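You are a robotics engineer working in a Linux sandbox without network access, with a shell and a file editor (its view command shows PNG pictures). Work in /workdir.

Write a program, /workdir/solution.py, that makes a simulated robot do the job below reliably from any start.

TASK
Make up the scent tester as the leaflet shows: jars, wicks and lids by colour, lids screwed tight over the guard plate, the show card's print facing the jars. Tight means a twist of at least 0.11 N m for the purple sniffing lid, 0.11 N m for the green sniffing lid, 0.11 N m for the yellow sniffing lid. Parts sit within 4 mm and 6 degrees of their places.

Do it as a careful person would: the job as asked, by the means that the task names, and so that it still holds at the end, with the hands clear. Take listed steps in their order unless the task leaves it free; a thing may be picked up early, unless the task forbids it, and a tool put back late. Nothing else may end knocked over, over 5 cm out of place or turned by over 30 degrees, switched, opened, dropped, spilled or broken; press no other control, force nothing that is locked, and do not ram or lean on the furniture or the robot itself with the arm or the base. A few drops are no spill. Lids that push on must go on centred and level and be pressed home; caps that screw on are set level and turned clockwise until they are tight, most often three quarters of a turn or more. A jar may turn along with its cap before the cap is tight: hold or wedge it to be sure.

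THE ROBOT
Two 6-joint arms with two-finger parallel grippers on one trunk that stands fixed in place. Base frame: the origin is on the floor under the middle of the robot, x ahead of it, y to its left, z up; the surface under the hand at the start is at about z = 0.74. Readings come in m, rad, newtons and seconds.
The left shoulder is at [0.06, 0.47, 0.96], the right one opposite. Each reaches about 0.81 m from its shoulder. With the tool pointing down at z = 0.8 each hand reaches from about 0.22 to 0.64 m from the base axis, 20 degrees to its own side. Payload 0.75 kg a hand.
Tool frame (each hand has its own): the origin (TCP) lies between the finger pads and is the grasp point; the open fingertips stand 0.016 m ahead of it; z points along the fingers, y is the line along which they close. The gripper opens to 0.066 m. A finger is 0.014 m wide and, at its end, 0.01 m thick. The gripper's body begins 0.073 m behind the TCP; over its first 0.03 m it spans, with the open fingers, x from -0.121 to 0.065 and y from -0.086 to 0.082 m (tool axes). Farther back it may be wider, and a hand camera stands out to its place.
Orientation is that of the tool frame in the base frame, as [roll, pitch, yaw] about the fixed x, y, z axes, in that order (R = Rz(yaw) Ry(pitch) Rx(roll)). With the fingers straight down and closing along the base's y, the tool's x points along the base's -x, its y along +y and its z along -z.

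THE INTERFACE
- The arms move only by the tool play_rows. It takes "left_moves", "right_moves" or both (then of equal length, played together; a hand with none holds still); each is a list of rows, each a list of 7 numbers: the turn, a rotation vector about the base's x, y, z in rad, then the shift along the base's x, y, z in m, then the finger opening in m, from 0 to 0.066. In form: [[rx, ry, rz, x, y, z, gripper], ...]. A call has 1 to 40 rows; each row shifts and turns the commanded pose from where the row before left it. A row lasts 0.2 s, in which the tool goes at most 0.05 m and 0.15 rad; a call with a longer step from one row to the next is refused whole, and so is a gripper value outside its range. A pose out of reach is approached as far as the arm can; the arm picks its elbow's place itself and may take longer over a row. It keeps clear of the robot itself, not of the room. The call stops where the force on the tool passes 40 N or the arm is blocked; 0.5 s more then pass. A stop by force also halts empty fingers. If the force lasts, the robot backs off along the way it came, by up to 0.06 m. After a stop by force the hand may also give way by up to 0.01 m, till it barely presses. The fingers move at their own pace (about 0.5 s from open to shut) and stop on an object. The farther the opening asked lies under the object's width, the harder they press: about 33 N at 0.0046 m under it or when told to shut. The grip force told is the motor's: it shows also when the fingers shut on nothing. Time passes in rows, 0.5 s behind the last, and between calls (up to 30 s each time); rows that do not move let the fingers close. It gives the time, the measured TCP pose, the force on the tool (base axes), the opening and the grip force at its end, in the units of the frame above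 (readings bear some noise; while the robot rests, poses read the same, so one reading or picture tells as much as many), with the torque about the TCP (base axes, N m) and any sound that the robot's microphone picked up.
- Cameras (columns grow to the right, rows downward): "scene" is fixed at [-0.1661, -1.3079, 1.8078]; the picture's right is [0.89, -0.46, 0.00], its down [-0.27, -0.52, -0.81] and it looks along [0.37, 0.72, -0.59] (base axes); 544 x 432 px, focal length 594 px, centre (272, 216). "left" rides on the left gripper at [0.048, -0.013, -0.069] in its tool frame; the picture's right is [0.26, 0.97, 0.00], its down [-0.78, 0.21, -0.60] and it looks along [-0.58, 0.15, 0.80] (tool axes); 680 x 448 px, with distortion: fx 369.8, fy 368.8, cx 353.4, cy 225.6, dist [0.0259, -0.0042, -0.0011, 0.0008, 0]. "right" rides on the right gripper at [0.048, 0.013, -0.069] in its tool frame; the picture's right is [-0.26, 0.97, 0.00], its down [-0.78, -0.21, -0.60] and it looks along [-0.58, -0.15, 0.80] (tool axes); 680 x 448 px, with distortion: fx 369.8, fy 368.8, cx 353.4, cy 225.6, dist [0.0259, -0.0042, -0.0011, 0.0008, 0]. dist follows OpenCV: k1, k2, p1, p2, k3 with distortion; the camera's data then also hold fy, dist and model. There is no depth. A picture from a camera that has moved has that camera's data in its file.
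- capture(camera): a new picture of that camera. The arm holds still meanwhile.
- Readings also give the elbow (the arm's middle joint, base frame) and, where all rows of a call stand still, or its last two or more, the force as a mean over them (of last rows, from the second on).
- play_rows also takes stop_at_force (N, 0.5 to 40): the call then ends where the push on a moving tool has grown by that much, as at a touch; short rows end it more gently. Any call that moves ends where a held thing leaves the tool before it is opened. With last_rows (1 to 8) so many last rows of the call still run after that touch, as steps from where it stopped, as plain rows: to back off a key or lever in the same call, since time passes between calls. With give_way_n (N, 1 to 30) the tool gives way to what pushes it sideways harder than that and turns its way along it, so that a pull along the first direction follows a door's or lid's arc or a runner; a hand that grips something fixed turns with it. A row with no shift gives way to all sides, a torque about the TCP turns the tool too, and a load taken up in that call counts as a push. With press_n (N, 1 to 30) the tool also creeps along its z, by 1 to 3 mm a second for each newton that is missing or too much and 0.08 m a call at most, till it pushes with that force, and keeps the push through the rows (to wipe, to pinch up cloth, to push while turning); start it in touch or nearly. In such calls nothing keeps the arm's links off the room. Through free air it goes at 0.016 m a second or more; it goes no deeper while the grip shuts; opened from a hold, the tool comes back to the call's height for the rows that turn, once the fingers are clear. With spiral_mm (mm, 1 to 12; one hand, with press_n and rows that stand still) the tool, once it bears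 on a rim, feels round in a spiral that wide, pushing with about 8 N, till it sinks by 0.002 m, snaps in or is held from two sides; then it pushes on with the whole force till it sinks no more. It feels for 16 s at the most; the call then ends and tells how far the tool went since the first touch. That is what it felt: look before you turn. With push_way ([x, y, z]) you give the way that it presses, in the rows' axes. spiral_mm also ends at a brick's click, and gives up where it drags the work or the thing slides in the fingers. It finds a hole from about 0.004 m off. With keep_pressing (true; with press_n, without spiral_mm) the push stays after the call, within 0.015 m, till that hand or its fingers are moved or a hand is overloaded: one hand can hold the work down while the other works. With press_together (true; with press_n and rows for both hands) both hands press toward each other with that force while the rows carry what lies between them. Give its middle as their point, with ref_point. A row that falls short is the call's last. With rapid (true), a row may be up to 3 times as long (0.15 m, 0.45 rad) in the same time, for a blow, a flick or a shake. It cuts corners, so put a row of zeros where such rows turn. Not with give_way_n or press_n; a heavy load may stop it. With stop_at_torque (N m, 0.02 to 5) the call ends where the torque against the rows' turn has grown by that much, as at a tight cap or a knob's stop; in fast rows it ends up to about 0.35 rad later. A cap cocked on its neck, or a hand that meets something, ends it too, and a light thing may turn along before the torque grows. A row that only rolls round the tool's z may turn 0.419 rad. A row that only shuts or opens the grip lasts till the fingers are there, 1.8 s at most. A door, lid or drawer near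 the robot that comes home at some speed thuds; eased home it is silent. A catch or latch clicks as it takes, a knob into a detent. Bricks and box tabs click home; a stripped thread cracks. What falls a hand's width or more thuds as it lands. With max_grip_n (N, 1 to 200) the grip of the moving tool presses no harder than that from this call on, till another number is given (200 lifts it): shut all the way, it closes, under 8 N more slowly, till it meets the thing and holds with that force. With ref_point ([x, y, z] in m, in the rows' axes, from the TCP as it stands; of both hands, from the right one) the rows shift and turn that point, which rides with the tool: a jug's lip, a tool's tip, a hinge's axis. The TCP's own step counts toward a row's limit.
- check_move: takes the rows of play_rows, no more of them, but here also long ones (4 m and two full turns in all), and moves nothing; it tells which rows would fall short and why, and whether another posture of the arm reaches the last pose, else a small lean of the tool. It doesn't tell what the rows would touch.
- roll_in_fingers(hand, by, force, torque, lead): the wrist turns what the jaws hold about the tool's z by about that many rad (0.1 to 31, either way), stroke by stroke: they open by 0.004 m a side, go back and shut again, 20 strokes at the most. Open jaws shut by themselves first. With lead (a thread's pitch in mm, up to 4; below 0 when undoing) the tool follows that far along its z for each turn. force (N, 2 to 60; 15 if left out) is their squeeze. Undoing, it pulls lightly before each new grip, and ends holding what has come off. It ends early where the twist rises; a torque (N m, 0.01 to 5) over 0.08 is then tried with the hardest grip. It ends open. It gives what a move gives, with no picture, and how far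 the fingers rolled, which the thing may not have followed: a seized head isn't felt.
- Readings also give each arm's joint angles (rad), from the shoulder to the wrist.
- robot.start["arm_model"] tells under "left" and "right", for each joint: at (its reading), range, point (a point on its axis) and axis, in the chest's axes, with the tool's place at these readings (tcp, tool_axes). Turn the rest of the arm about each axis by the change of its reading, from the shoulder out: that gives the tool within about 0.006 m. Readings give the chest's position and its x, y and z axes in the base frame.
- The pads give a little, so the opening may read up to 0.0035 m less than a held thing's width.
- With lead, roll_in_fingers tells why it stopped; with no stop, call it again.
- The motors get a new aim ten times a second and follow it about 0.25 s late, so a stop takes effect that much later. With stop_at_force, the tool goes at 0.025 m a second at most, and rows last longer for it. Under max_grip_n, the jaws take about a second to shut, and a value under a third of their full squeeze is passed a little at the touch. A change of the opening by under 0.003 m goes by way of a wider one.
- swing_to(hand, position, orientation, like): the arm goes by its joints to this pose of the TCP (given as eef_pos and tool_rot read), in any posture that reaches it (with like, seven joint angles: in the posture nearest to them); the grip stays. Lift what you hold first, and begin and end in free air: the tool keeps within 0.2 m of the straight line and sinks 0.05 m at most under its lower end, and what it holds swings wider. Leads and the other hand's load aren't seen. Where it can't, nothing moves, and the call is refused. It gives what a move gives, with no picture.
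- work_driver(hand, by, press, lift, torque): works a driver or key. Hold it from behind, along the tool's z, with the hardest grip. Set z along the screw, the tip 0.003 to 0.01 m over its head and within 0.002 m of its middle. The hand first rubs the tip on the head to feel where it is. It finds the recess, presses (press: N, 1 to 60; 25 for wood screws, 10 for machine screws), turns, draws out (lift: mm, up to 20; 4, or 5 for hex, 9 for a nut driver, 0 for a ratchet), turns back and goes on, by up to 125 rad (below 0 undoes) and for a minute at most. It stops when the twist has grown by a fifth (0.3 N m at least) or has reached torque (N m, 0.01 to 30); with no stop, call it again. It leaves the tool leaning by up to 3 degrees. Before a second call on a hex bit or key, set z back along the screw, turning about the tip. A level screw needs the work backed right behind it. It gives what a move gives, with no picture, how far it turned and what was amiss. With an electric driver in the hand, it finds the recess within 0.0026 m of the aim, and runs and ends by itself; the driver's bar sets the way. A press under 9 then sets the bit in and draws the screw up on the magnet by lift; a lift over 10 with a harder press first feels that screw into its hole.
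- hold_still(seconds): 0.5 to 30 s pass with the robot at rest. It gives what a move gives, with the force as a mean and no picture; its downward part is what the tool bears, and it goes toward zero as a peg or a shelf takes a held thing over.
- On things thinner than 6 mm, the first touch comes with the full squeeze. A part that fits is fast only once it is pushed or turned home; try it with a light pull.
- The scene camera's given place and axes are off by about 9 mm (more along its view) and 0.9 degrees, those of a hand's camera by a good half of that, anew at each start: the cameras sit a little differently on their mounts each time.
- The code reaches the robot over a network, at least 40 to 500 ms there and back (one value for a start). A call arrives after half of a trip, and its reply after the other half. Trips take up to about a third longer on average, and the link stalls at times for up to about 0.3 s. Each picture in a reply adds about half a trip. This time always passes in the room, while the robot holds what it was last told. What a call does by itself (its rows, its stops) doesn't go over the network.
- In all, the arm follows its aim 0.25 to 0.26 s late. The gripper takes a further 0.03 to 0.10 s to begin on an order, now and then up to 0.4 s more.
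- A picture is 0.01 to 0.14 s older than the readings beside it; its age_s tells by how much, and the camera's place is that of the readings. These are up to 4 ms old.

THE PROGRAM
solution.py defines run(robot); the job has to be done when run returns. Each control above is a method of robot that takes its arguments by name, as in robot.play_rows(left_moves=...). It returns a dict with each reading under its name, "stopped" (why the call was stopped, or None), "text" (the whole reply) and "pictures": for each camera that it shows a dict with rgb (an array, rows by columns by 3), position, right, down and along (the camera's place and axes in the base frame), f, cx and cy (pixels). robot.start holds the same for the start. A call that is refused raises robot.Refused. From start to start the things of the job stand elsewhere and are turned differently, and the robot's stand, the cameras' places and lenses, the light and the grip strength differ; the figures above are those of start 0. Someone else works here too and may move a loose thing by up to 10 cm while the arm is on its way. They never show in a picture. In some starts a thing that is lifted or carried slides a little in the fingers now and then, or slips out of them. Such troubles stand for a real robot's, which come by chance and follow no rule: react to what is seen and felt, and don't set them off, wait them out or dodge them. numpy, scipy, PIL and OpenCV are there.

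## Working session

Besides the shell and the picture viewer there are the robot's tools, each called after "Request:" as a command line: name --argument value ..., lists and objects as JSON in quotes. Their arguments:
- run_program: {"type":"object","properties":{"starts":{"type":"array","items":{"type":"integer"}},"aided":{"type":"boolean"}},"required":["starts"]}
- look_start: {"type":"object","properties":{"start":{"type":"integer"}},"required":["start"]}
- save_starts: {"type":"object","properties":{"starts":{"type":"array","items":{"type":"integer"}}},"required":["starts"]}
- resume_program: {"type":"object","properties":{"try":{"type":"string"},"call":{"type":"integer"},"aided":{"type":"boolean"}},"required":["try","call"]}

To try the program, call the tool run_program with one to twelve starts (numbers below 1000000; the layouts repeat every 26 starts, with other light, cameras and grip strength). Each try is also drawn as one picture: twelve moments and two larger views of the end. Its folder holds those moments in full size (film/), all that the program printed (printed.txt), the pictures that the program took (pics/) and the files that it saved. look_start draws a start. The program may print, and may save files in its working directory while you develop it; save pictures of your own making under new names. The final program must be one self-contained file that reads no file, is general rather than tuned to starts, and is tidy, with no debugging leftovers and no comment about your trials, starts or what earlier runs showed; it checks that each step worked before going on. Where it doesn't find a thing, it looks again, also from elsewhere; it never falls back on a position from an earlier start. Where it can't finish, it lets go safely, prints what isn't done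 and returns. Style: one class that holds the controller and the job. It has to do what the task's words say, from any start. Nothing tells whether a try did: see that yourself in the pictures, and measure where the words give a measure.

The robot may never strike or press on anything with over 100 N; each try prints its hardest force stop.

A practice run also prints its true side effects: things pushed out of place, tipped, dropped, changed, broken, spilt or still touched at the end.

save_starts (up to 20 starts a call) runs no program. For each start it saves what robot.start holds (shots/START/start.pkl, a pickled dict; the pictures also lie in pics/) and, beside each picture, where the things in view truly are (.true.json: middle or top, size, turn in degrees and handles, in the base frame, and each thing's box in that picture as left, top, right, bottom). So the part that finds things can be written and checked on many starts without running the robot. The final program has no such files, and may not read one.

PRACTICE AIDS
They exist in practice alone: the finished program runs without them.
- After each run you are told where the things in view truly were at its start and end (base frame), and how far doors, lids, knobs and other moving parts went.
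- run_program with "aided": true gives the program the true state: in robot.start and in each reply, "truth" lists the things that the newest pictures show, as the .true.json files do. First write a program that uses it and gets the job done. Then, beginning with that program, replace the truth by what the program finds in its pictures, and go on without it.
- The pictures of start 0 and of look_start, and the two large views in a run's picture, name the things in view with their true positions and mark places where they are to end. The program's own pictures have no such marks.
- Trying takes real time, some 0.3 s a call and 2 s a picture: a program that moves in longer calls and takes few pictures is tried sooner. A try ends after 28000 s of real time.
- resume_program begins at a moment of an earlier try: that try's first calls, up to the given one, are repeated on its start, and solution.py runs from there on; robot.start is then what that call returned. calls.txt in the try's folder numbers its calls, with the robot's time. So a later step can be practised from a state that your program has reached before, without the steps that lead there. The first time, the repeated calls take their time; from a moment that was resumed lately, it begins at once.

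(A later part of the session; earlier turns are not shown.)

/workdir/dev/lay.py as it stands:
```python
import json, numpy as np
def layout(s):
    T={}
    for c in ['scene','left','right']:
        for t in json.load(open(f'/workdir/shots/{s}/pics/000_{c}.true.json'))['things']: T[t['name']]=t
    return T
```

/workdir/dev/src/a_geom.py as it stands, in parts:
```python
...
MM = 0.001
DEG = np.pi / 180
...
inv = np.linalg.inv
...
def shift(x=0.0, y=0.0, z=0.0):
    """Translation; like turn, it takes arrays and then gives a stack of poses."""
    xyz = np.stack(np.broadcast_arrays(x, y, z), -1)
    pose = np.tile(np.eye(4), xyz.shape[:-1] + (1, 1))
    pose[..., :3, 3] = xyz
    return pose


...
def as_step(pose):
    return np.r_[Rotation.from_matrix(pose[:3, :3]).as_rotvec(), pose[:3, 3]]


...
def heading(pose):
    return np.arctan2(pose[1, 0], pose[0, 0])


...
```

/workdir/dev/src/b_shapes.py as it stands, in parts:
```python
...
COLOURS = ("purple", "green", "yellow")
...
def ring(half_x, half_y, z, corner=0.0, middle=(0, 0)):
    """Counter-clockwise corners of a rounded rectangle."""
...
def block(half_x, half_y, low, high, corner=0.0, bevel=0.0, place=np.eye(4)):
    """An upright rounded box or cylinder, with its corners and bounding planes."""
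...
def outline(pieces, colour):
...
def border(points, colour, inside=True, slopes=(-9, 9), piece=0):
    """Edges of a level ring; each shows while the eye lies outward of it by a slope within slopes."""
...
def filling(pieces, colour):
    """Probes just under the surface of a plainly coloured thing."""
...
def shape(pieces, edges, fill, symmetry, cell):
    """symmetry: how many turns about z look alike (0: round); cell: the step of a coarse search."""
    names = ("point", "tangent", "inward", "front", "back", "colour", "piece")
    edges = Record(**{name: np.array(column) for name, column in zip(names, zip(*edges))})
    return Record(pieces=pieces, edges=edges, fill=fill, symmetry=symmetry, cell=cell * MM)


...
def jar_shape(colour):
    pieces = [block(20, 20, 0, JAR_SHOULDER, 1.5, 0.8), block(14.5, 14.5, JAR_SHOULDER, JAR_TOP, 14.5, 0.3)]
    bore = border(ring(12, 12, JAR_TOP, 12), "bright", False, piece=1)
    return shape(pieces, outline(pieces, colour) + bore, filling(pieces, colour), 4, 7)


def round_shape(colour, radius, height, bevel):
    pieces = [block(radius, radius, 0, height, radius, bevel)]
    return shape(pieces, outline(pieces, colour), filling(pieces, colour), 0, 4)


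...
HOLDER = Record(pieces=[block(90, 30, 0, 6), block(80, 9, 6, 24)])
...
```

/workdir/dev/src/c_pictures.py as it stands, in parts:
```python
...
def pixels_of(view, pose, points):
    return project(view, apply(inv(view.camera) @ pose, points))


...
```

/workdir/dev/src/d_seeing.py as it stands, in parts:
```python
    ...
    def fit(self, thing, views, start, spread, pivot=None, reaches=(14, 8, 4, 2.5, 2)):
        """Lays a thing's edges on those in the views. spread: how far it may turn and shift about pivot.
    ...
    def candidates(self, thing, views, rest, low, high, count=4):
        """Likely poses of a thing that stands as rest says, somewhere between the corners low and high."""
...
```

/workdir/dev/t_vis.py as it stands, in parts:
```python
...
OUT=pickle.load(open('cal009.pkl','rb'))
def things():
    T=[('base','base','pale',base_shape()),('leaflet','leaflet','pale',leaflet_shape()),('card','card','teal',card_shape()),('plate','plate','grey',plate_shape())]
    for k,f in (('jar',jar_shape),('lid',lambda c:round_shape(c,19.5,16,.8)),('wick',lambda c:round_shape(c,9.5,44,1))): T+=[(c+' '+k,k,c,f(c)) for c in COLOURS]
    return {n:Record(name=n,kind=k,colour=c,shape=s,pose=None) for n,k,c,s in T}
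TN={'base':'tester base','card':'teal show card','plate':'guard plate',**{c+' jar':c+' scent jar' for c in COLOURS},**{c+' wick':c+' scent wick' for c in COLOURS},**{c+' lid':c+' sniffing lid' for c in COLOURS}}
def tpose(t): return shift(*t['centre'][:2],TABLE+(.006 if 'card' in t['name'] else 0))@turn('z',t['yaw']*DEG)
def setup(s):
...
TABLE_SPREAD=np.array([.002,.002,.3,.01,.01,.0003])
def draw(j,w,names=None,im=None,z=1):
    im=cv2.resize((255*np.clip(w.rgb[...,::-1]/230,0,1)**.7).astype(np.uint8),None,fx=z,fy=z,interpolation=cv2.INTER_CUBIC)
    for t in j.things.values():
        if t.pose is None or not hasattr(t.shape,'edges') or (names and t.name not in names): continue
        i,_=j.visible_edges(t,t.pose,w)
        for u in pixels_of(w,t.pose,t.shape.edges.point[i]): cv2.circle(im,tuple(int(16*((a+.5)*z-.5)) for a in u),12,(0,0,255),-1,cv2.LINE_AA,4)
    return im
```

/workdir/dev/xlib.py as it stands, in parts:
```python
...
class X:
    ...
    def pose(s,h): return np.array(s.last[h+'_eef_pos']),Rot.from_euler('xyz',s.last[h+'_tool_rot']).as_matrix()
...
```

View /workdir/start0/pics/000_scene.png

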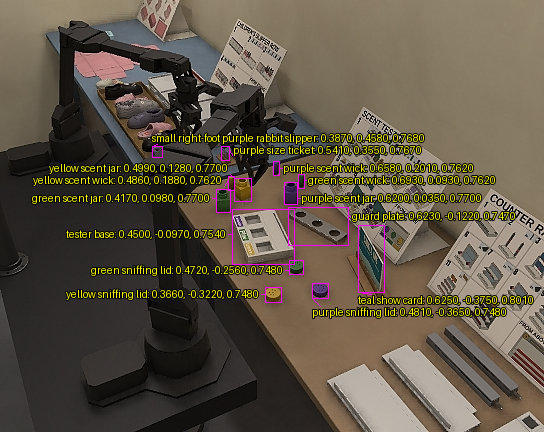

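```bash
cd /workdir/dev; python3 -c "
from lay import *
for s in range(26):
    T=layout(s)
    if s==0:
        for n,t in T.items(): print(n,t)
    def f(n): 
        t=T.get(n); return '%s(%3d %4d %4d)'%(n.split()[0][0]+n.split()[-1][0],t['centre'][0]*1e3,t['centre'][1]*1e3,t['yaw']) if t else n+'?'
    print(s,' '.join(f(n) for n in ['tester base','guard plate','teal show card']+[c+' '+k for k in ('scent jar','scent wick','sniffing lid') for c in ('purple','green','yellow')]))
"
```

```text
tester base {'name': 'tester base', 'centre': [0.45, -0.097, 0.754], 'size': [0.198, 0.13, 0.028], 'yaw': -103.0, 'tilt': 0, 'foot_top_z': [0.74, 0.768], 'box': [396, -3, 639, 167]}
purple scent jar {'name': 'purple scent jar', 'centre': [0.62, 0.035, 0.77], 'size': [0.04, 0.04, 0.061], 'yaw': 151.0, 'tilt': 0, 'foot_top_z': [0.74, 0.801]}
purple scent wick {'name': 'purple scent wick', 'centre': [0.658, 0.201, 0.762], 'size': [0.019, 0.019, 0.044], 'yaw': -153.0, 'tilt': 0, 'foot_top_z': [0.74, 0.784]}
green scent jar {'name': 'green scent jar', 'centre': [0.417, 0.098, 0.77], 'size': [0.04, 0.04, 0.061], 'yaw': 68.0, 'tilt': 0, 'foot_top_z': [0.74, 0.801], 'box': [690, -10, 711, -2]}
green scent wick {'name': 'green scent wick', 'centre': [0.693, 0.093, 0.762], 'size': [0.019, 0.019, 0.044], 'yaw': -21.0, 'tilt': 0, 'foot_top_z': [0.74, 0.784]}
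yellow scent jar {'name': 'yellow scent jar', 'centre': [0.499, 0.128, 0.77], 'size': [0.04, 0.04, 0.061], 'yaw': 97.0, 'tilt': 0, 'foot_top_z': [0.74, 0.801]}
yellow scent wick {'name': 'yellow scent wick', 'centre': [0.486, 0.188, 0.762], 'size': [0.019, 0.019, 0.044], 'yaw': 163.0, 'tilt': 0, 'foot_top_z': [0.74, 0.784]}
guard plate {'name': 'guard plate', 'centre': [0.623, -0.122, 0.747], 'size': [0.19, 0.049, 0.014], 'yaw': -72.0, 'tilt': 0, 'foot_top_z': [0.74, 0.754], 'box': [417, 192, 538, 277]}
teal show card {'name': 'teal show card', 'centre': [0.625, -0.375, 0.801], 'size': [0.16, 0.003, 0.11], 'yaw': -106.0, 'tilt': 1, 'foot_top_z': [0.746, 0.856], 'box': [230, 284, 371, 348]}
purple sniffing lid {'name': 'purple sniffing lid', 'centre': [0.481, -0.365, 0.748], 'size': [0.039, 0.039, 0.016], 'yaw': 87.0, 'tilt': 0, 'foot_top_z': [0.74, 0.756], 'box': [251, 173, 287, 208]}
green sniffing lid {'name': 'green sniffing lid', 'centre': [0.472, -0.256, 0.748], 'size': [0.039, 0.039, 0.016], 'yaw': 76.0, 'tilt': 0, 'foot_top_z': [0.74, 0.756], 'box': [336, 136, 372, 175]}
yellow sniffing lid {'name': 'yellow sniffing lid', 'centre': [0.366, -0.322, 0.748], 'size': [0.039, 0.039, 0.016], 'yaw': 116.0, 'tilt': 0, 'foot_top_z': [0.74, 0.756], 'box': [234, 57, 278, 102]}
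small left-foot grey bear slipper {'name': 'small left-foot grey bear slipper', 'centre': [0.387, 0.361, 0.773], 'size': [0.07, 0.172, 0.058], 'yaw': -88.0, 'tilt': 0, 'foot_top_z': [0.744, 0.802]}
purple size ticket {'name': 'purple size ticket', 'centre': [0.541, 0.355, 0.767], 'size': [0.05, 0.003, 0.042], 'yaw': -90.0, 'tilt': 0, 'foot_top_z': [0.746, 0.788]}
grey size ticket {'name': 'grey size ticket', 'centre': [0.577, 0.355, 0.767], 'size': [0.05, 0.003, 0.042], 'yaw': -90.0, 'tilt': 0, 'foot_top_z': [0.746, 0.788]}
small right-foot purple rabbit slipper {'name': 'small right-foot purple rabbit slipper', 'centre': [0.387, 0.458, 0.768], 'size': [0.064, 0.15, 0.047], 'yaw': 85.0, 'tilt': 0, 'foot_top_z': [0.744, 0.791]}
0 tb(450  -97 -103) gp(623 -122  -72) tc(625 -375 -106) pj(620   35  151) gj(417   98   68) yj(499  128   97) pw(658  201 -153) gw(693   93  -21) yw(486  188  163) pl(481 -365   87) gl(472 -256   76) yl(366 -322  116)
1 tb(417   62  -87) gp(607   41  -70) tc(601 -172  -81) pj(627  214 -129) gj(339  272  177) yj(471  219  -62) pw(534  261  129) gw(535  345  124) yw(412  244   55) pl(429 -255  -12) gl(478 -131   36) yl(361 -145   22)
2 tb(457   34  -83) gp(656   58   95) tc(632 -231 -111) pj(517  242  -95) gj(398  303  -12) yj(481  183 -177) pw(419  359  108) gw(595  307   28) yw(460  356  -68) pl(418 -292    6) gl(460 -178   73) yl(376 -168  112)
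3 tb(435  -55   44) gp(650  -77 -102) tc(637 -310  -90) pj(560  102 -172) gj(457  204  -38) yj(445  121  160) pw(627  119  113) gw(685  121  148) yw(512  181   80) pl(352 -273  137) gl(564 -243  -38) yl(470 -256  170)
4 tb(448  -35   85) gp(590   -8  -86) tc(659 -226  -89) pj(659  216   54) gj(373  125    0) yj(666  120  -14) pw(591  175 -137) gw(501  243  113) yw(336  189 -122) pl(368 -308   87) gl(367 -196  128) yl(525 -238  -63)
5 tb(501  -92  178) gp(679 -161 -102) tc(687 -373  -88) pj(673   85   76) gj(452  105 -156) yj(546   81 -143) pw(576  174   62) gw(673  159   64) yw(480  167   37) pl(526 -365 -124) gl(553 -254  -75) yl(469 -291   78)
6 tb(471  -78  -92) gp(604   -7  -88) tc(575 -357  -94) pj(626  215  154) gj(405   68  178) yj(433  142    7) pw(491  192  -39) gw(541  241  153) yw(543  160    0) pl(437 -314  159) gl(587 -221  105) yl(393 -220 -168)
7 tb(438  -29  136) gp(598   17  -92) tc(617 -267  -98) pj(641  184   30) gj(396  130  175) yj(429  205   98) pw(651  266  134) gw(510  161   42) yw(450  265    0) pl(437 -316   14) gl(490 -218  134) yl(403 -219  120)
8 tb(465  -58  -72) gp(654  -56   74) tc(638 -276  -79) pj(667   96  -46) gj(437  140  -36) yj(551  137  -74) pw(659  157   37) gw(568  209  -90) yw(430  256   84) pl(539 -339  -72) gl(510 -251 -175) yl(441 -295  105)
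9 tb(463 -105  -87) gp(626  -19  100) tc(626 -229  -77) pj(657  143  114) gj(391   62 -133) yj(478   72 -104) pw(447  181  -66) gw(538  133   50) yw(333  186  117) pl(428 -255   22) gl(509 -322  -39) yl(352 -172 -100)
10 tb(403  -53   63) gp(604    1   79) tc(590 -225  -91) pj(602  156  -66) gj(389  142  106) yj(517  108 -162) pw(640  237  -32) gw(444  292   72) yw(489  271   40) pl(467 -315 -156) gl(510 -230  122) yl(433 -233  -62)
11 tb(447  -51  -71) gp(592  -87  -96) tc(571 -312  -98) pj(591   53 -100) gj(376  132  -18) yj(495  163  152) pw(629  174  122) gw(700  133  -96) yw(485  100  166) pl(436 -282 -139) gl(488 -208 -163) yl(352 -281  -44)
12 tb(480  -20  -90) gp(615  -16  -80) tc(588 -240  -78) pj(622  124  -18) gj(372  120 -150) yj(504  166  167) pw(565  198  -21) gw(546  250  -68) yw(392  206  -21) pl(460 -261   29) gl(464 -175  110) yl(381 -253  148)
13 tb(467  -14  -88) gp(617  -17  -82) tc(564 -302  -99) pj(631  146  120) gj(337  133   35) yj(535  154  -55) pw(437  153   35) gw(496  266  -87) yw(450  233  -43) pl(470 -242  -44) gl(468 -166   23) yl(382 -224   41)
14 tb(481 -157   86) gp(630  -87  -82) tc(640 -344  -77) pj(542    8   94) gj(407   18  136) yj(560   90  -76) pw(405   83   64) gw(637  149 -100) yw(531  183   17) pl(411 -356   24) gl(525 -342   32) yl(361 -254  -24)
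15 tb(389   73  -91) gp(604   71  108) tc(577 -214  -92) pj(614  212 -110) gj(421  279 -178) yj(507  206 -130) pw(632  295   73) gw(723  284  109) yw(477  325 -105) pl(483 -206  108) gl(511  -45   82) yl(391 -178 -103)
16 tb(451  -74  161) gp(610  -70  -88) tc(576 -358  -92) pj(564  121    5) gj(384   76 -167) yj(491  133  127) pw(412  167 -110) gw(664  231 -155) yw(417  257 -122) pl(456 -346  133) gl(460 -234   92) yl(393 -256  -70)
17 tb(454  -48    3) gp(617  -12  -87) tc(618 -230  -88) pj(722  148   27) gj(473   75  125) yj(446  164   -8) pw(387  225  100) gw(642  192 -117) yw(532  177   78) pl(387 -295   -1) gl(511 -241   50) yl(355 -224   14)
18 tb(481  -79  100) gp(626  -99  -84) tc(584 -332  -75) pj(631  156  178) gj(346   32 -136) yj(562   65  179) pw(467  122   71) gw(475  204  144) yw(523  121 -166) pl(382 -382 -105) gl(489 -279  -32) yl(346 -278  -98)
19 tb(403  -55   85) gp(608  -54  -92) tc(599 -295  -90) pj(527  -86  107) gj(350  166 -114) yj(544  135 -115) pw(482  132   71) gw(694  200   42) yw(423  127 -140) pl(509 -336 -150) gl(527 -237   -1) yl(428 -261  -17)
20 tb(471  -78  -93) gp(616  -85  104) tc(582 -401 -112) pj(567  152  -77) gj(478   84   45) yj(560   91  173) pw(456  196 -168) gw(594   43  175) yw(363   41  -21) pl(420 -261 -180) gl(549 -235    8) yl(345  -97 -110)
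21 tb(479    5  -94) gp(614  -41  -86) tc(591 -279  -91) pj(592  163 -160) gj(352   63  149) yj(450  184 -121) pw(508  185   90) gw(651  185   18) yw(450  262   37) pl(456 -304  177) gl(530 -141   94) yl(444 -149 -148)
22 tb(449 -147   -5) gp(627  -69  -82) tc(530 -394 -111) pj(625   83   -9) gj(391   36   98) yj(469   -9  -27) pw(482  172   57) gw(653  138  -49) yw(404  110   60) pl(364 -439  -15) gl(429 -278 -166) yl(356 -293   85)
23 tb(437  -39  -94) gp(651  -54   70) tc(577 -262  -85) pj(611  263  -41) gj(452  152 -103) yj(597   90  -74) pw(434  260  -18) gw(670  174 -168) yw(521  124   14) pl(481 -313  154) gl(466 -191   66) yl(390 -256  144)
24 tb(489 -106  -90) gp(608 -139  -87) tc(586 -345  -90) pj(602   23   31) gj(416   60 -157) yj(492  137   20) pw(522   57 -107) gw(554  146  137) yw(358  200  134) pl(492 -436  -51) gl(407 -260  -88) yl(472 -360  161)
25 tb(444  -94  -43) gp(612 -127  -97) tc(626 -344  -75) pj(655   38  160) gj(432   89 -169) yj(589   71  -98) pw(514  126   74) gw(559  191  178) yw(331  159  -91) pl(415 -297  -76) gl(512 -286  -94) yl(352 -280  108)
```

```bash
cd /workdir/dev; cat > t_vis2.py <<'E'
exec(open('t_vis.py').read())
import sys
ORDER=[c+' '+k for k in ('jar','lid','wick') for c in COLOURS]+['card','plate']
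for s in OUT:
    j,B,V,view=setup(s); j.things['base'].pose=B
    W=[view(v) for v in V if v['tag']=='survey']; truth=V[-1]['truth']
    print('start',s,len(W))
    for n in ORDER:
        th=j.things[n]; t0=time.time(); rest=shift(z=.006) if n=='card' else np.eye(4)
        C=j.candidates(th,W,rest,(.3,-.5),(.78,.42),3); t1=time.time()
        if not C: print('  ',n,'none'); continue
        sp=TABLE_SPREAD.copy()
        if n=='card': sp[0]=.03
        F=[j.fit(th,W,c,sp) for c in C]; k=int(np.argmax([f.met*f.share for f in F])); f=F[k]; th.pose=f.pose
        T=tpose(V[2]['truth'].get(TN[n],truth[TN[n]])); d=as_step(inv(T)@f.pose); sym=th.shape.symmetry
        yaw=(heading(inv(T)@f.pose)/DEG+180/sym)%(360/sym)-180/sym if sym else 0
        print('  %-12s k%d share %.2f met %4d'%(n,k,f.share,f.met),(f.pose[:3,3]-T[:3,3])/MM,'%5.1f'%yaw,['%.2f/%d'%(g.share,g.met) for g in F],'%.2f %.2f'%(t1-t0,time.time()-t1))
E
python3 t_vis2.py 2>&1 | head -120
```

```text
start 0 6
  purple jar   k2 share 0.75 met  379 [  1.27  -0.44  -0.06]   1.4 ['0.75/378', '0.75/378', '0.75/379'] 0.23 0.76
  green jar    k0 share 0.78 met  339 [  1.58   0.84  -0.09]  -0.6 ['0.78/339', '0.78/339', '0.78/339'] 0.20 0.64
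  yellow jar   k0 share 0.81 met  420 [  0.89   0.76   0.06]  -1.1 ['0.81/420', '0.81/419', '0.81/420'] 0.21 0.72
  purple lid   k0 share 0.98 met  133 [ -1.94   0.39  -0.00]   0.0 ['0.98/133', '0.97/132', '0.98/133'] 0.38 0.49
  green lid    k2 share 0.96 met  190 [ -1.74  -0.78  -0.15]   0.0 ['0.95/188', '0.95/188', '0.96/190'] 0.39 0.54
  yellow lid   k0 share 0.86 met  105 [ -2.88   1.22  -0.02]   0.0 ['0.86/105', '0.20/47', '0.85/105'] 0.32 0.35
  purple wick  k1 share 0.98 met  196 [  1.02  -0.88  -0.02]   0.0 ['0.97/194', '0.98/196'] 0.27 0.28
  green wick   k2 share 0.98 met  144 [  1.02  -1.07  -0.17]   0.0 ['0.97/143', '0.97/143', '0.98/144'] 0.38 0.71
  yellow wick  k0 share 0.89 met  195 [  1.39  -0.40  -0.06]   0.0 ['0.89/195', '0.86/190', '0.87/193'] 0.38 0.71
  card         k0 share 0.81 met  490 [ -3.99   0.21  -0.49] -179.1 ['0.81/490', '0.55/344', '0.81/487'] 1.22 0.83
  plate        k0 share 0.99 met 1064 [ -0.26  -0.38  -0.71]  -0.9 ['0.99/1064', '0.27/308', '0.20/239'] 2.12 1.10
start 12 6
  purple jar   k0 share 0.49 met  206 [  3.57  -0.56  -0.43]  -0.2 ['0.49/206', '0.49/206', '0.49/206'] 0.21 0.62
  green jar    k0 share 0.46 met  175 [  0.66  -0.82  -0.26]   0.8 ['0.46/175', '0.26/93', '0.46/174'] 0.20 0.72
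  yellow jar   k0 share 0.61 met  275 [  2.03  -0.25  -0.32]  -0.4 ['0.61/275', '0.61/275', '0.61/274'] 0.21 0.72
  purple lid   k1 share 0.43 met   77 [  6.98   3.05   0.05]   0.0 ['0.42/76', '0.43/77', '0.37/67'] 0.29 0.45
  green lid    k0 share 0.42 met   92 [  1.67   0.74   0.04]   0.0 ['0.42/92'] 0.31 0.18
  yellow lid   k1 share 0.52 met   68 [  5.24   4.34   0.04]   0.0 ['0.50/66', '0.52/68', '0.00/0'] 0.32 0.35
  purple wick  k0 share 0.61 met  129 [  2.98  -0.17  -0.16]   0.0 ['0.61/129', '0.13/11', '0.12/10'] 0.35 0.57
  green wick   k1 share 0.83 met  140 [  3.02  -0.07  -0.13]   0.0 ['0.82/138', '0.83/140', '0.10/12'] 0.31 0.59
  yellow wick  k0 share 0.49 met   86 [  1.91  -0.31  -0.09]   0.0 ['0.49/86', '0.17/20', '0.05/6'] 0.37 0.70
  card         k0 share 0.48 met  325 [ 10.27  -3.09   0.05] -175.9 ['0.48/325', '0.34/231', '0.45/320'] 1.17 0.93
  plate        k0 share 0.46 met  547 [  4.12  -0.91  -0.63]   0.8 ['0.46/547', '0.36/481', '0.32/404'] 3.06 2.58
start 14 6
  purple jar   k2 share 0.53 met  211 [  0.11  -0.99  -0.31]   6.3 ['0.53/210', '0.53/210', '0.53/211'] 0.23 0.71
  green jar    k1 share 0.39 met  133 [ -0.56  -0.56  -0.32]   1.3 ['0.39/132', '0.39/133', '0.39/132'] 0.29 0.69
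  yellow jar   k0 share 0.59 met  305 [  0.67  -1.41  -0.67]   0.3 ['0.59/305', '0.59/305', '0.58/304'] 0.23 0.81
  purple lid   k2 share 0.70 met   77 [  0.06   1.03  -0.04]   0.0 ['0.68/75', '0.69/76', '0.70/77'] 0.31 0.45
  green lid    k1 share 0.65 met  106 [  0.01  -0.15  -0.09]   0.0 ['0.61/100', '0.65/106', '0.62/102'] 0.34 0.55
  yellow lid   k2 share 0.69 met   75 [  1.90   2.72   0.02]   0.0 ['0.69/74', '0.69/74', '0.69/75'] 0.31 0.47
  purple wick  k1 share 0.76 met   99 [  1.01  -0.44   0.08]   0.0 ['0.75/98', '0.76/99'] 0.40 0.39
  green wick   k1 share 0.74 met  158 [  1.33  -1.30  -0.32]   0.0 ['0.74/158', '0.74/158'] 0.35 0.47
  yellow wick  k0 share 0.67 met  149 [  1.73   0.07  -0.22]   0.0 ['0.67/149', '0.62/138'] 0.35 0.52
  card         k0 share 0.59 met  384 [ -4.53   0.53  -0.25] -179.5 ['0.59/384', '0.59/384', '0.45/295'] 1.24 0.88
  plate        k0 share 0.54 met  631 [ -0.70   0.06  -0.48]  -0.2 ['0.54/631', '0.39/441', '0.37/454'] 2.51 1.68
start 17 6
  purple jar   k0 share 0.77 met  276 [  0.31  -0.28  -0.31]   1.3 ['0.77/276', '0.77/276', '0.77/275'] 0.22 0.60
  green jar    k0 share 0.63 met  279 [  0.38  -0.12  -0.17]  -0.3 ['0.63/279', '0.63/279', '0.63/279'] 0.22 0.73
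  yellow jar   k1 share 0.82 met  295 [ -0.05  -0.25  -0.09]  -0.6 ['0.82/294', '0.82/295', '0.82/294'] 0.29 0.65
  purple lid   k0 share 0.92 met  121 [  0.65   0.56   0.02]   0.0 ['0.92/121', '0.92/121'] 0.35 0.36
  green lid    k0 share 0.98 met  260 [  0.04  -0.25  -0.26]   0.0 ['0.98/260', '0.97/256', '0.98/258'] 0.42 1.00
  yellow lid   k0 share 0.97 met   64 [  0.50   0.28   0.04]   0.0 ['0.97/64', '0.95/63'] 0.36 0.25
  purple wick  k0 share 0.97 met   98 [  0.50   0.17  -0.10]   0.0 ['0.97/98', '0.96/96'] 0.34 0.36
  green wick   k1 share 0.99 met  222 [  1.00   0.22  -0.08]   0.0 ['0.98/219', '0.99/222'] 0.36 0.44
  yellow wick  k1 share 0.94 met  210 [  0.51  -0.38  -0.16]   0.0 ['0.93/208', '0.94/210'] 0.35 0.55
  card         k0 share 0.84 met  535 [ -3.69   1.48  -0.39] -179.8 ['0.84/535', '0.55/345', '0.63/406'] 1.33 0.88
  plate        k0 share 0.91 met 1090 [  0.75   0.01  -0.73]   0.1 ['0.91/1090', '0.43/516', '0.32/318'] 2.27 1.26
start 20 6
  purple jar   k0 share 0.69 met  354 [ -1.51   1.88  -0.18]  -0.4 ['0.69/354', '0.69/354', '0.69/352'] 0.20 0.68
  green jar    k0 share 0.81 met  357 [ -0.86   1.36   0.19]  -0.1 ['0.81/357', '0.81/357', '0.80/356'] 0.22 0.64
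  yellow jar   k1 share 0.82 met  400 [ -0.47   1.34   0.15]  -0.6 ['0.82/399', '0.82/400', '0.82/400'] 0.19 0.75
  purple lid   k0 share 0.93 met  123 [  0.93   0.36  -0.07]   0.0 ['0.93/123', '0.93/123'] 0.32 0.28
  green lid    k2 share 0.97 met  247 [  0.35   0.29  -0.29]   0.0 ['0.96/246', '0.96/247', '0.97/247'] 0.34 0.84
  yellow lid   k0 share 1.00 met   82 [ -0.60   0.39  -0.14]   0.0 ['1.00/82', '0.99/81', '0.98/80'] 0.35 0.38
  purple wick  k0 share 0.99 met  166 [ -1.85   0.44   0.03]   0.0 ['0.99/166'] 0.32 0.18
  green wick   k1 share 0.98 met  191 [ -0.81   1.28  -0.14]   0.0 ['0.98/189', '0.98/191'] 0.34 0.59
  yellow wick  k1 share 0.93 met  136 [ -0.58   0.50  -0.14]   0.0 ['0.91/134', '0.93/136', '0.91/134'] 0.33 0.60
  card         k1 share 0.77 met  354 [ -3.57   1.00  -0.08] -179.9 ['0.56/260', '0.77/354', '0.48/287'] 1.21 0.75
  plate        k0 share 0.98 met 1060 [  0.17   0.86  -0.85]   0.3 ['0.98/1060', '0.29/279', '0.26/231'] 2.24 0.97
start 23 6
  purple jar   k0 share 0.77 met  401 [  0.34   0.58  -0.34]   0.9 ['0.77/401', '0.76/397', '0.76/397'] 0.18 0.66
  green jar    k0 share 0.76 met  294 [  0.15  -0.52  -0.33]  -0.2 ['0.76/294', '0.76/294', '0.76/294'] 0.19 0.62
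  yellow jar   k0 share 0.81 met  379 [  0.29   0.20  -0.09]  -0.1 ['0.81/379', '0.81/379', '0.81/379'] 0.21 0.72
  purple lid   k1 share 0.84 met  114 [ -0.89   0.82  -0.21]   0.0 ['0.83/112', '0.84/114', '0.84/113'] 0.31 0.46
  green lid    k1 share 0.78 met  154 [ -0.79   0.05  -0.19]   0.0 ['0.77/152', '0.78/154'] 0.31 0.39
  yellow lid   k0 share 0.71 met   84 [ -1.38  -0.23  -0.22]   0.0 ['0.71/84', '0.70/83', '0.71/84'] 0.31 0.38
  purple wick  k1 share 0.86 met  118 [  0.93   0.26  -0.23]   0.0 ['0.84/116', '0.86/118'] 0.29 0.32
  green wick   k1 share 0.92 met  116 [ -0.11  -0.98  -0.11]   0.0 ['0.91/116', '0.92/116'] 0.28 0.33
  yellow wick  k1 share 0.86 met  190 [  0.48  -0.23  -0.26]   0.0 ['0.81/180', '0.86/190'] 0.31 0.47
  card         k0 share 0.77 met  547 [ -4.90   1.92  -0.28] -179.7 ['0.77/547', '0.63/454', '0.63/454'] 1.23 0.87
  plate        k1 share 0.76 met  858 [ -0.86   0.14  -0.94]  -0.4 ['0.76/857', '0.76/858', '0.46/554'] 2.48 1.24
start 3 6
  purple jar   k0 share 0.56 met  277 [  2.28  -1.39  -0.19]  -1.0 ['0.56/277', '0.56/277', '0.55/276'] 0.20 0.70
  green jar    k2 share 0.61 met  239 [  2.20  -0.61  -0.04]  -0.5 ['0.61/237', '0.61/237', '0.61/239'] 0.25 0.62
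  yellow jar   k0 share 0.63 met  264 [  1.33  -1.21   0.01]  -0.9 ['0.63/264', '0.63/264', '0.33/139'] 0.21 0.71
  purple lid   k0 share 0.84 met   87 [ -0.87   1.53  -0.18]   0.0 ['0.84/87', '0.84/86', '0.83/85'] 0.31 0.44
  green lid    k2 share 0.86 met  228 [ -0.78  -0.89  -0.31]   0.0 ['0.84/223', '0.84/222', '0.86/228'] 0.30 0.63
  yellow lid   k0 share 0.82 met  150 [ -1.28  -0.52  -0.29]   0.0 ['0.82/150', '0.81/148', '0.82/149'] 0.31 0.54
  purple wick  k0 share 0.78 met  144 [  2.11  -1.33   0.02]   0.0 ['0.78/144', '0.76/142', '0.23/29'] 0.32 0.70
  green wick   k0 share 0.78 met  115 [  1.55  -1.84  -0.02]   0.0 ['0.78/115', '0.78/114', '0.77/113'] 0.33 0.64
  yellow wick  k0 share 0.66 met  140 [  1.59  -0.59  -0.08]   0.0 ['0.66/140', '0.65/138'] 0.33 0.50
  card         k0 share 0.75 met  476 [ -5.41   2.09  -0.25] 179.5 ['0.75/476', '0.64/408', '0.60/387'] 2.20 1.07
  plate        k0 share 0.77 met  684 [ -0.24  -0.15  -0.20]  -0.4 ['0.77/684', '0.34/445', '0.29/276'] 2.27 1.24
start 9 6
  purple jar   k0 share 0.87 met  327 [ -0.36   0.45  -0.42]   0.0 ['0.87/327', '0.87/327', '0.70/262'] 0.21 0.55
  green jar    k1 share 0.80 met  247 [ -0.51   0.79  -0.27]  -0.8 ['0.80/246', '0.80/247', '0.80/246'] 0.20 0.62
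  yellow jar   k2 share 0.80 met  350 [ -0.74   0.13  -0.02]  -1.1 ['0.80/349', '0.80/349', '0.80/350'] 0.24 0.79
  purple lid   k2 share 0.98 met  142 [  0.42  -0.46   0.13]   0.0 ['0.97/140', '0.96/139', '0.98/142'] 0.30 0.50
  green lid    k0 share 0.99 met  196 [  0.22  -0.69   0.12]   0.0 ['0.99/196', '0.99/196', '0.98/194'] 0.30 0.60
  yellow lid   k1 share 0.76 met   75 [  0.66  -1.26  -0.01]   0.0 ['0.74/73', '0.76/75', '0.74/73'] 0.35 0.44
  purple wick  k0 share 0.98 met  165 [ -0.42   0.96  -0.05]   0.0 ['0.98/165'] 0.54 0.21
  green wick   k0 share 0.97 met  204 [ -0.73   0.39  -0.13]   0.0 ['0.97/204', '0.97/204', '0.96/203'] 0.34 0.80
  yellow wick  k1 share 0.64 met   65 [ -0.63   0.09   0.05]   0.0 ['0.62/63', '0.64/65', '0.57/59'] 0.36 0.63
  card         k0 share 0.89 met  544 [ -4.05   0.71  -0.14] -179.7 ['0.89/544', '0.52/315', '0.60/401'] 1.40 1.26
  plate        k0 share 0.85 met  926 [ -0.68  -0.01  -0.58]   0.8 ['0.85/926', '0.56/713', '0.85/926'] 2.46 1.32
```

```bash
cd /workdir/dev; cat > t_vis3.py <<'E'
exec(open('t_vis.py').read())
import sys
s=int(sys.argv[1]); j,B,V,view=setup(s); j.things['base'].pose=B; truth=V[-1]['truth']; inv_TN={v:k for k,v in TN.items()}
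for n in TN:
    if n!='base': j.things[n].pose=tpose(truth[TN[n]])
ims=[]
for v in V:
    if v['tag'] in inv_TN and any(k in v['tag'] for k in sys.argv[2].split(',')):
        n=inv_TN[v['tag']]; th=j.things[n]; w=view(v); sp=TABLE_SPREAD.copy()
        if n=='card': sp[0]=.03
        f=j.fit(th,[w],th.pose,sp); print(n,'%.2f'%f.share,f.met,(f.pose[:3,3]-th.pose[:3,3])/MM); th.pose=f.pose
        z=4 if n not in('card','plate') else 2
        c=pixels_of(w,th.pose,np.vstack([p.corners for p in th.shape.pieces])).mean(0)*z
        a=draw(j,w,[n],z=z); b=draw(j,w,['x'],z=z); R=(300,250) if z==4 else (400,250)
        ims.append(np.hstack([cv2.getRectSubPix(i,(2*R[0],2*R[1]),tuple(c)) for i in (a,b)]))
cv2.imwrite('/tmp/o.png',np.vstack(ims))
E
python3 t_vis3.py 17 jar
```

```text
green jar 0.68 84 [  0.24  -0.50  -0.09]
yellow jar 0.63 80 [  0.68  -0.06   0.00]
```

View /tmp/o.png

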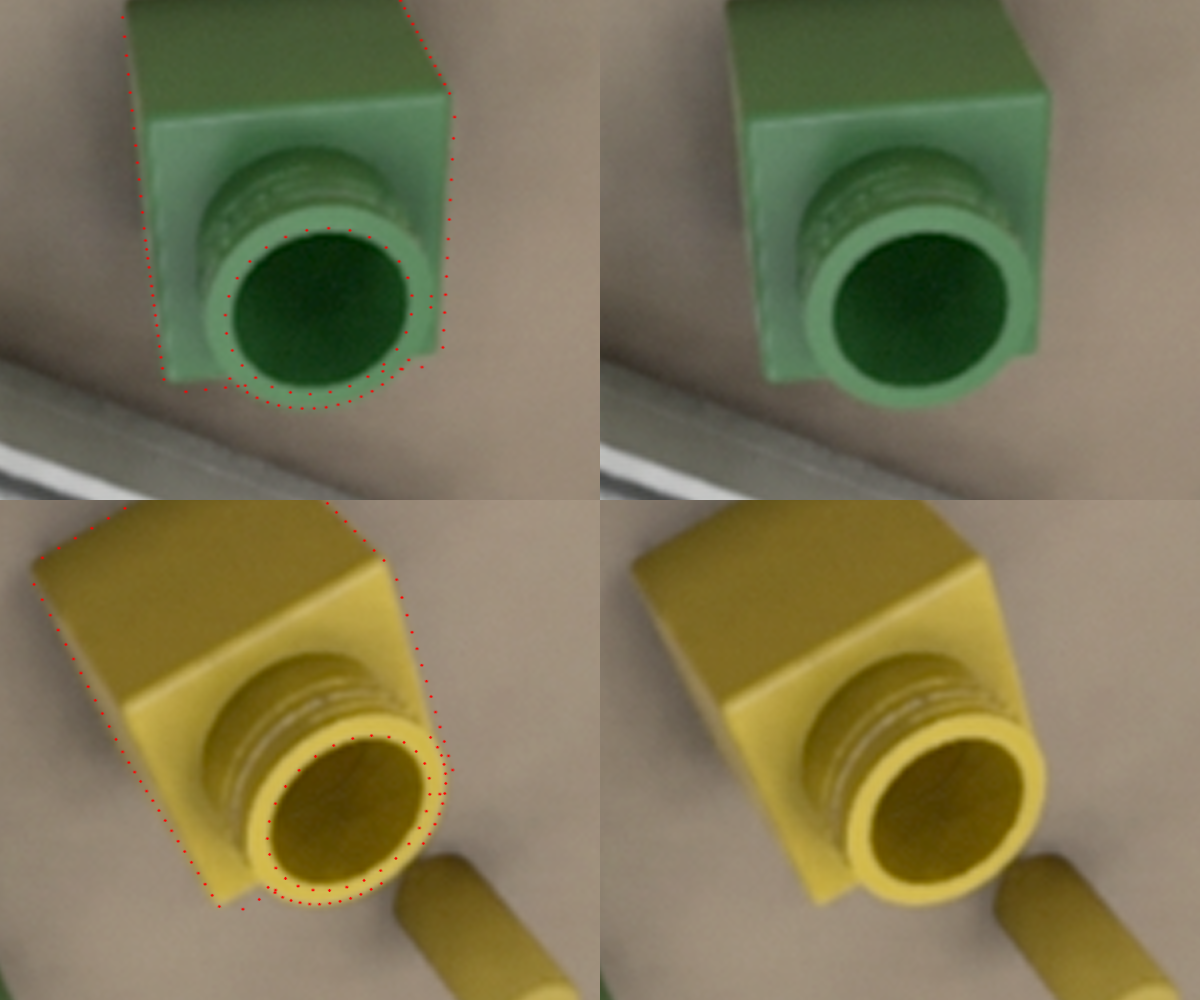

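```bash
cd /workdir/dev; cat > t_dim.py <<'E'
exec(open('t_vis.py').read())
inv_TN={v:k for k,v in TN.items()}
D=[]
for s in (0,9,17,20,23):
    j,B,V,view=setup(s); j.things['base'].pose=B; truth=V[-1]['truth']
    for n in TN:
        if n!='base': j.things[n].pose=tpose(truth[TN[n]])
    for v in V:
        if v['tag'] in inv_TN and ('jar' in v['tag'] or 'wick' in v['tag'] or 'lid' in v['tag']): 
            w=view(v); w.raw=None; D.append((j,w,inv_TN[v['tag']]))
del OUT
def jar(c,p):
    pieces = [block(p[0], p[0], 0, p[1], p[5], 0.5), block(p[2], p[2], p[1], p[3], p[2], 0.3)]
    bore = border(ring(p[4], p[4], p[3], p[4]), "bright", False, piece=1)
    return shape(pieces, outline(pieces, c) + bore, filling(pieces, c), 4, 7)
def rnd(c,p): return round_shape(c,*p)
def cost(kind,f,p):
    S={c:f(c,p) for c in COLOURS}; M=[]
    for j,w,n in D:
        th=j.things[n]
        if th.kind!=kind: continue
        th.shape=S[th.colour]; r=j.fit(th,[w],th.pose,TABLE_SPREAD,reaches=(5,3)); th.pose=r.pose
        M.append(r.miss)
    M=np.concatenate(M); return np.log(1+(M/.7)**2).mean(),np.median(abs(M)),len(M)
for kind,f,p in (('jar',jar,[20,43.5,14.5,61,11.4,1.]),('lid',rnd,[19.5,16,.8]),('wick',rnd,[9.5,44,1.])):
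    p=np.array(p,float); cost(kind,f,p); best=cost(kind,f,p); print(kind,p,best)
    for st in (.8,.4,.2):
        for i in range(len(p)):
            for sg in (1,-1):
                while True:
                    q=p.copy(); q[i]+=sg*st
                    if q[i]<.15: break
                    c=cost(kind,f,q)
                    if c[0]<best[0]: best,p=c,q
                    else: break
        print(kind,p,best,flush=True)
E
time python3 t_dim.py; python3 t_vis3.py 0 guard,show
```

```text
jar [ 20.00  43.50  14.50  61.00  11.40   1.00] (np.float64(0.22408710694982648), np.float64(0.20122874476813515), 1684)
jar [ 20.00  42.70  14.50  61.00  11.40   1.80] (np.float64(0.18867849089220765), np.float64(0.15665019182951606), 1659)
jar [ 20.00  43.10  14.50  61.00  11.40   1.80] (np.float64(0.1672352182731558), np.float64(0.1384509067224621), 1680)
jar [ 20.00  43.10  14.70  60.80  11.40   1.60] (np.float64(0.15975309447718666), np.float64(0.1036085616429497), 1688)
lid [ 19.50  16.00   0.80] (np.float64(0.4469440392312717), np.float64(0.30358545192367026), 919)
lid [ 19.50  16.00   0.80] (np.float64(0.39734157154084454), np.float64(0.27675556519549993), 922)
lid [ 19.50  15.60   0.40] (np.float64(0.370446246355419), np.float64(0.22151452295477148), 920)
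lid [ 19.30  15.80   0.20] (np.float64(0.32805599216938913), np.float64(0.20376424187315972), 943)
wick [  9.50  44.00   1.00] (np.float64(0.24029595496763956), np.float64(0.22870857685266138), 784)
wick [  9.50  42.40   1.00] (np.float64(0.0666851961602691), np.float64(0.0727054978999925), 783)
wick [  9.50  42.40   1.00] (np.float64(0.0666851961602691), np.float64(0.0727054978999925), 783)
wick [  9.50  42.40   1.00] (np.float64(0.0567515759215368), np.float64(0.06305271439449042), 782)
plate 0.97 309 [ -1.28  -0.51  -0.30]
card 0.64 111 [  8.43   0.39  -0.05]
real	0m53.880s
user	0m52.432s
sys	0m1.011s
```

View /tmp/o.png

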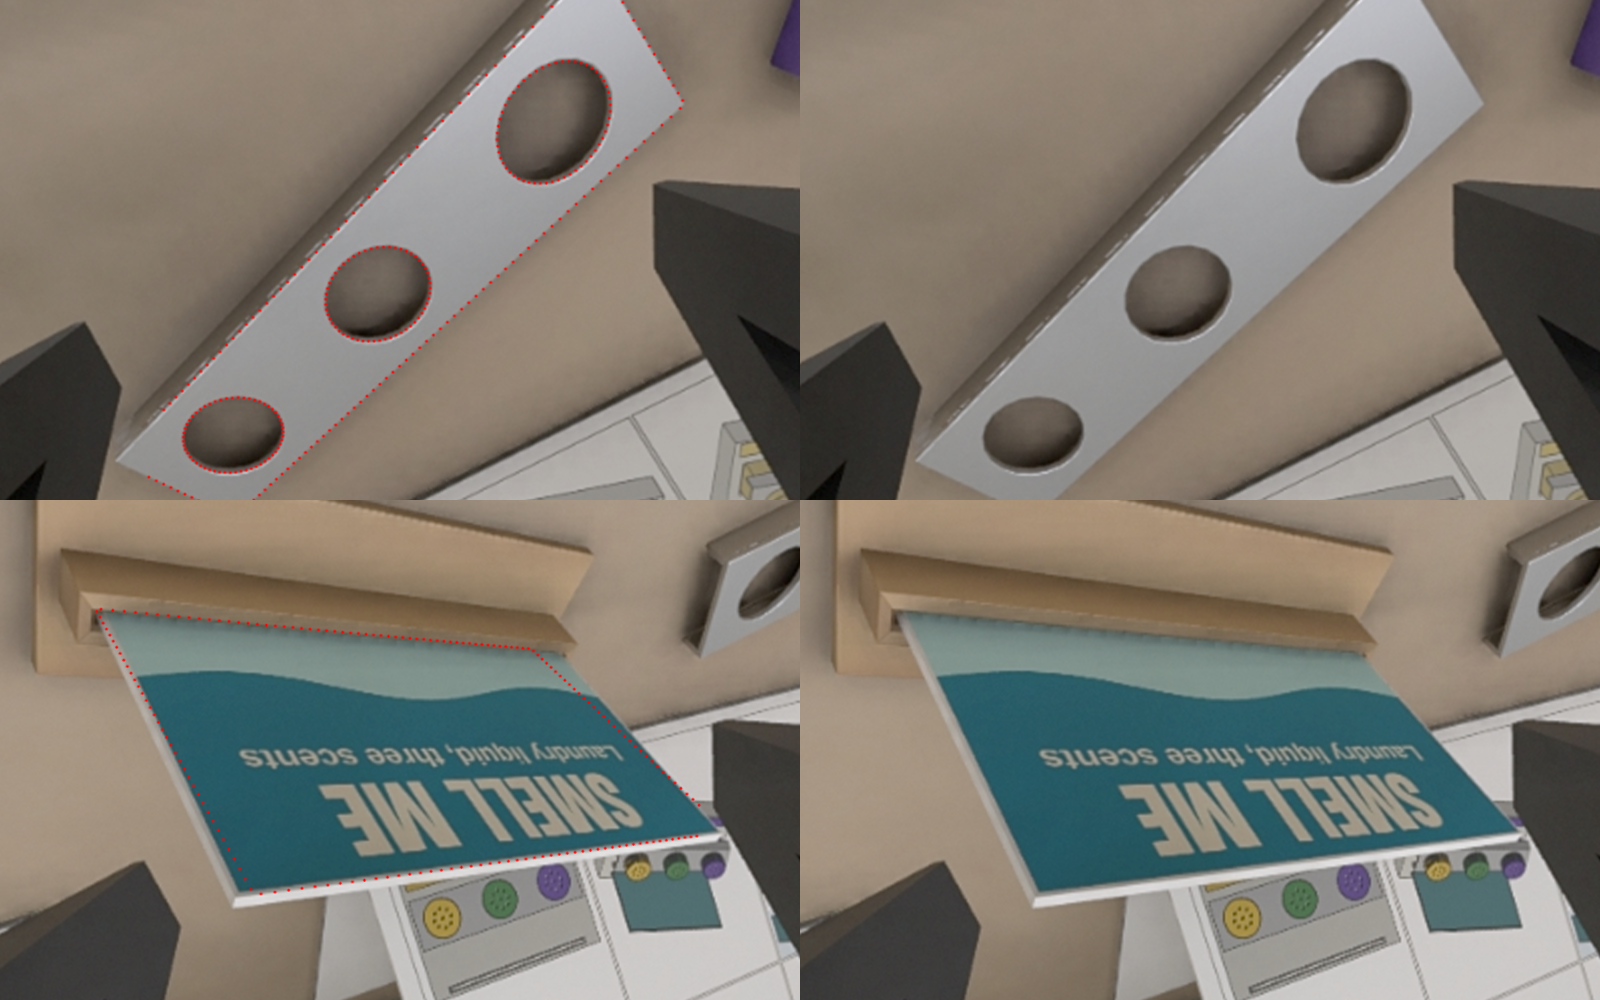

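```bash
cd /workdir/dev; sed -i 's/^JAR_SHOULDER, JAR_TOP, JAR_FLOOR = .*/JAR_SHOULDER, JAR_TOP, JAR_FLOOR = 43, 60.8, 15/; s/block(20, 20, 0, JAR_SHOULDER, 1.5, 0.8), block(14.5, 14.5, JAR_SHOULDER, JAR_TOP, 14.5, 0.3)/block(20, 20, 0, JAR_SHOULDER, 1.6, 0.5), block(14.7, 14.7, JAR_SHOULDER, JAR_TOP, 14.7, 0.3)/; s/ring(12, 12, JAR_TOP, 12)/ring(11.4, 11.4, JAR_TOP, 11.4)/' src/b_shapes.py; sed -i 's/round_shape(c,19.5,16,.8)/round_shape(c,19.3,15.8,.3)/; s/round_shape(c,9.5,44,1)/round_shape(c,9.5,42.4,1)/' t_vis.py; python3 t_vis3.py 9 "yellow scent wick,purple scent wick,green sniff"
```

```text
purple wick 1.00 56 [  0.54   0.47   0.00]
yellow wick 0.96 54 [  0.43   0.29  -0.00]
green lid 0.88 60 [  0.17  -0.21  -0.04]
```

View /tmp/o.png

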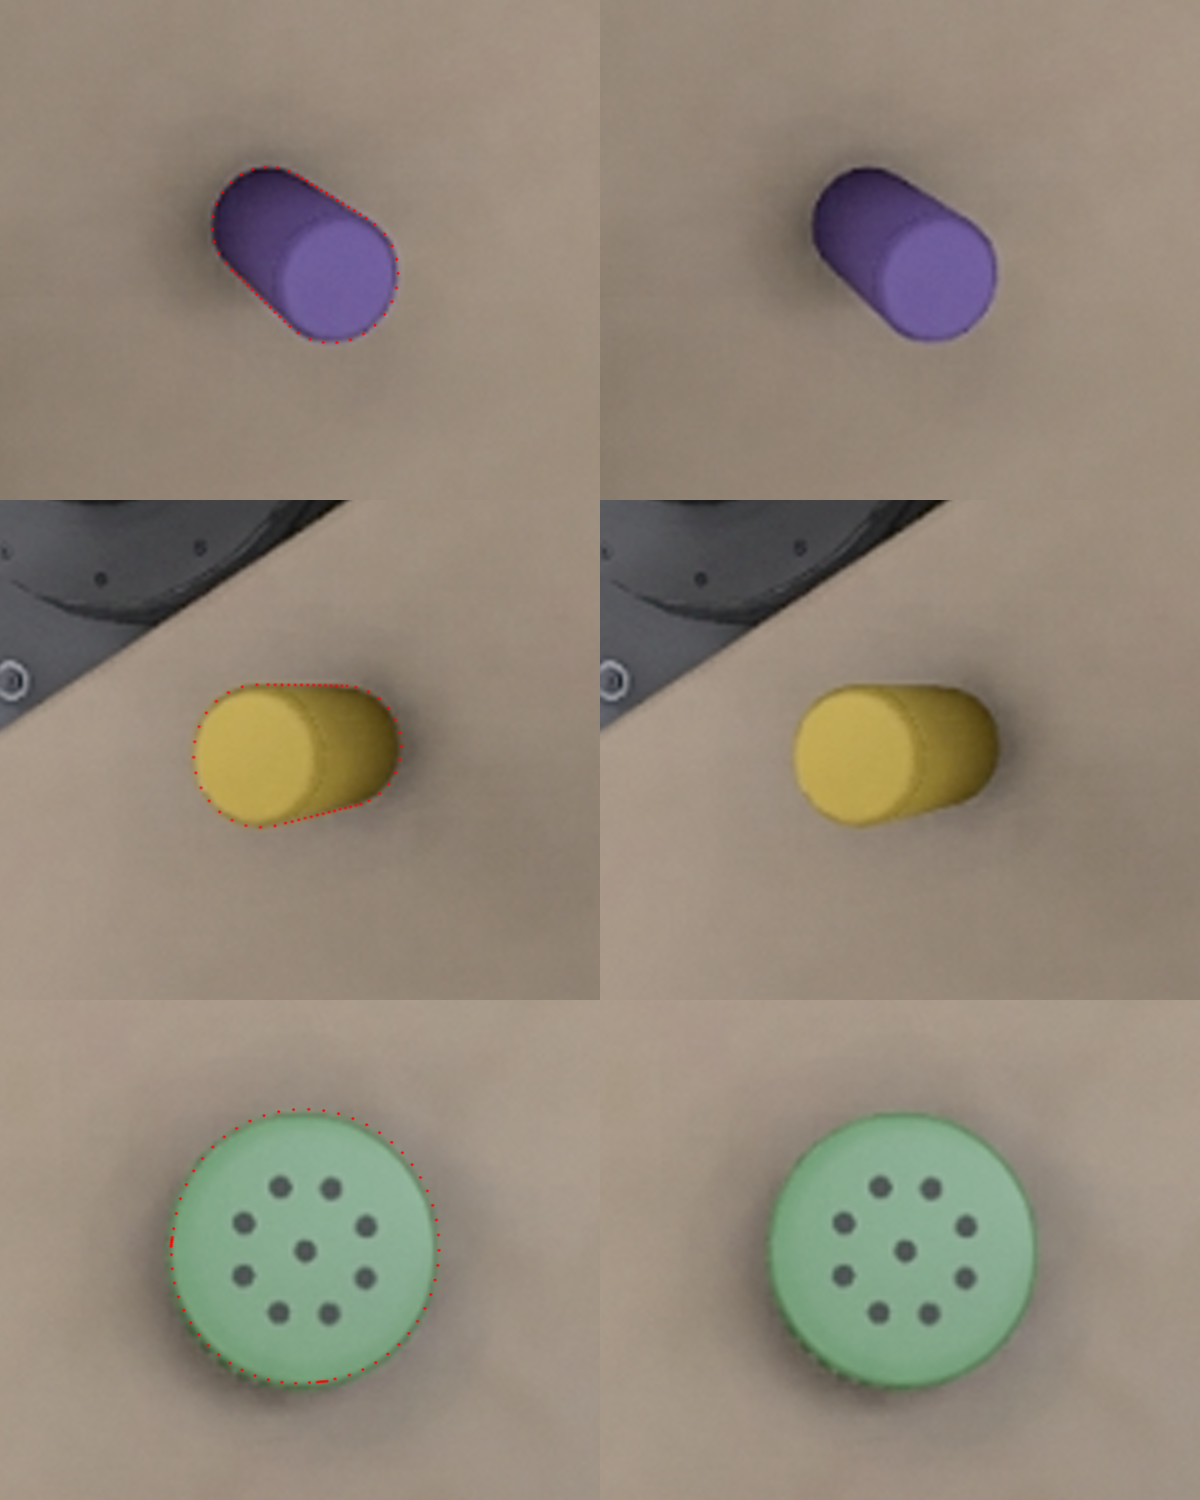

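```bash
cd /workdir/dev; cat > t_vis4.py <<'E'
exec(open('t_vis.py').read())
ims=[]
for s in (0,17,20,23):
    j,B,V,view=setup(s); j.things['base'].pose=B; truth=V[2]['truth']
    for n in TN:
        if n!='base' and TN[n] in truth: j.things[n].pose=tpose(truth[TN[n]])
    W=[view(v) for v in V if v['tag']=='survey']; th=j.things['leaflet']; t0=time.time()
    C=j.candidates(th,W,np.eye(4),(.62,-.25),(.86,.25),3); print(s,time.time()-t0,[(c[:2,3]*1e3,round(heading(c)/DEG)) for c in C])
    if not C: continue
    th.pose=C[0]; row=[]
    for w in (W[1],W[4]):
        im=draw(j,w,['x'])
        for P,pc in [(th.pose,th.shape.pieces[0])]+[(j.things['card'].pose@shift(z=-.006),p) for p in HOLDER.pieces]:
            K=pc.corners
            for a in range(len(K)):
                for b in range(a):
                    d=abs(pc.frame[:3,:3]@(K[a]-K[b]))
                    if (d>1e-5).sum()==1: cv2.polylines(im,[(16*pixels_of(w,P,np.linspace(K[a],K[b],20))).astype(np.int32)],False,(0,0,255),1,cv2.LINE_AA,4)
        row.append(im)
    ims.append(np.hstack(row))
cv2.imwrite('/tmp/o.png',np.vstack(ims))
E
python3 t_vis4.py
```

```text
0 3.761878728866577 [(array([724.00, -156.40]), -92), (array([724.00, -176.40]), -90), (array([720.80, -198.40]), -90)]
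17 5.072408437728882 [(array([680.00, -56.80]), -88), (array([676.00,  25.20]), -88), (array([684.00, -125.60]), -86)]
20 2.5618715286254883 [(array([692.00, -109.20]), -91), (array([690.80, -158.80]), -90), (array([693.20, -74.00]), -93)]
23 2.7103312015533447 [(array([729.60,  -3.60]), -89), (array([725.20,  33.60]), -90), (array([726.80,  94.80]), -90)]
```

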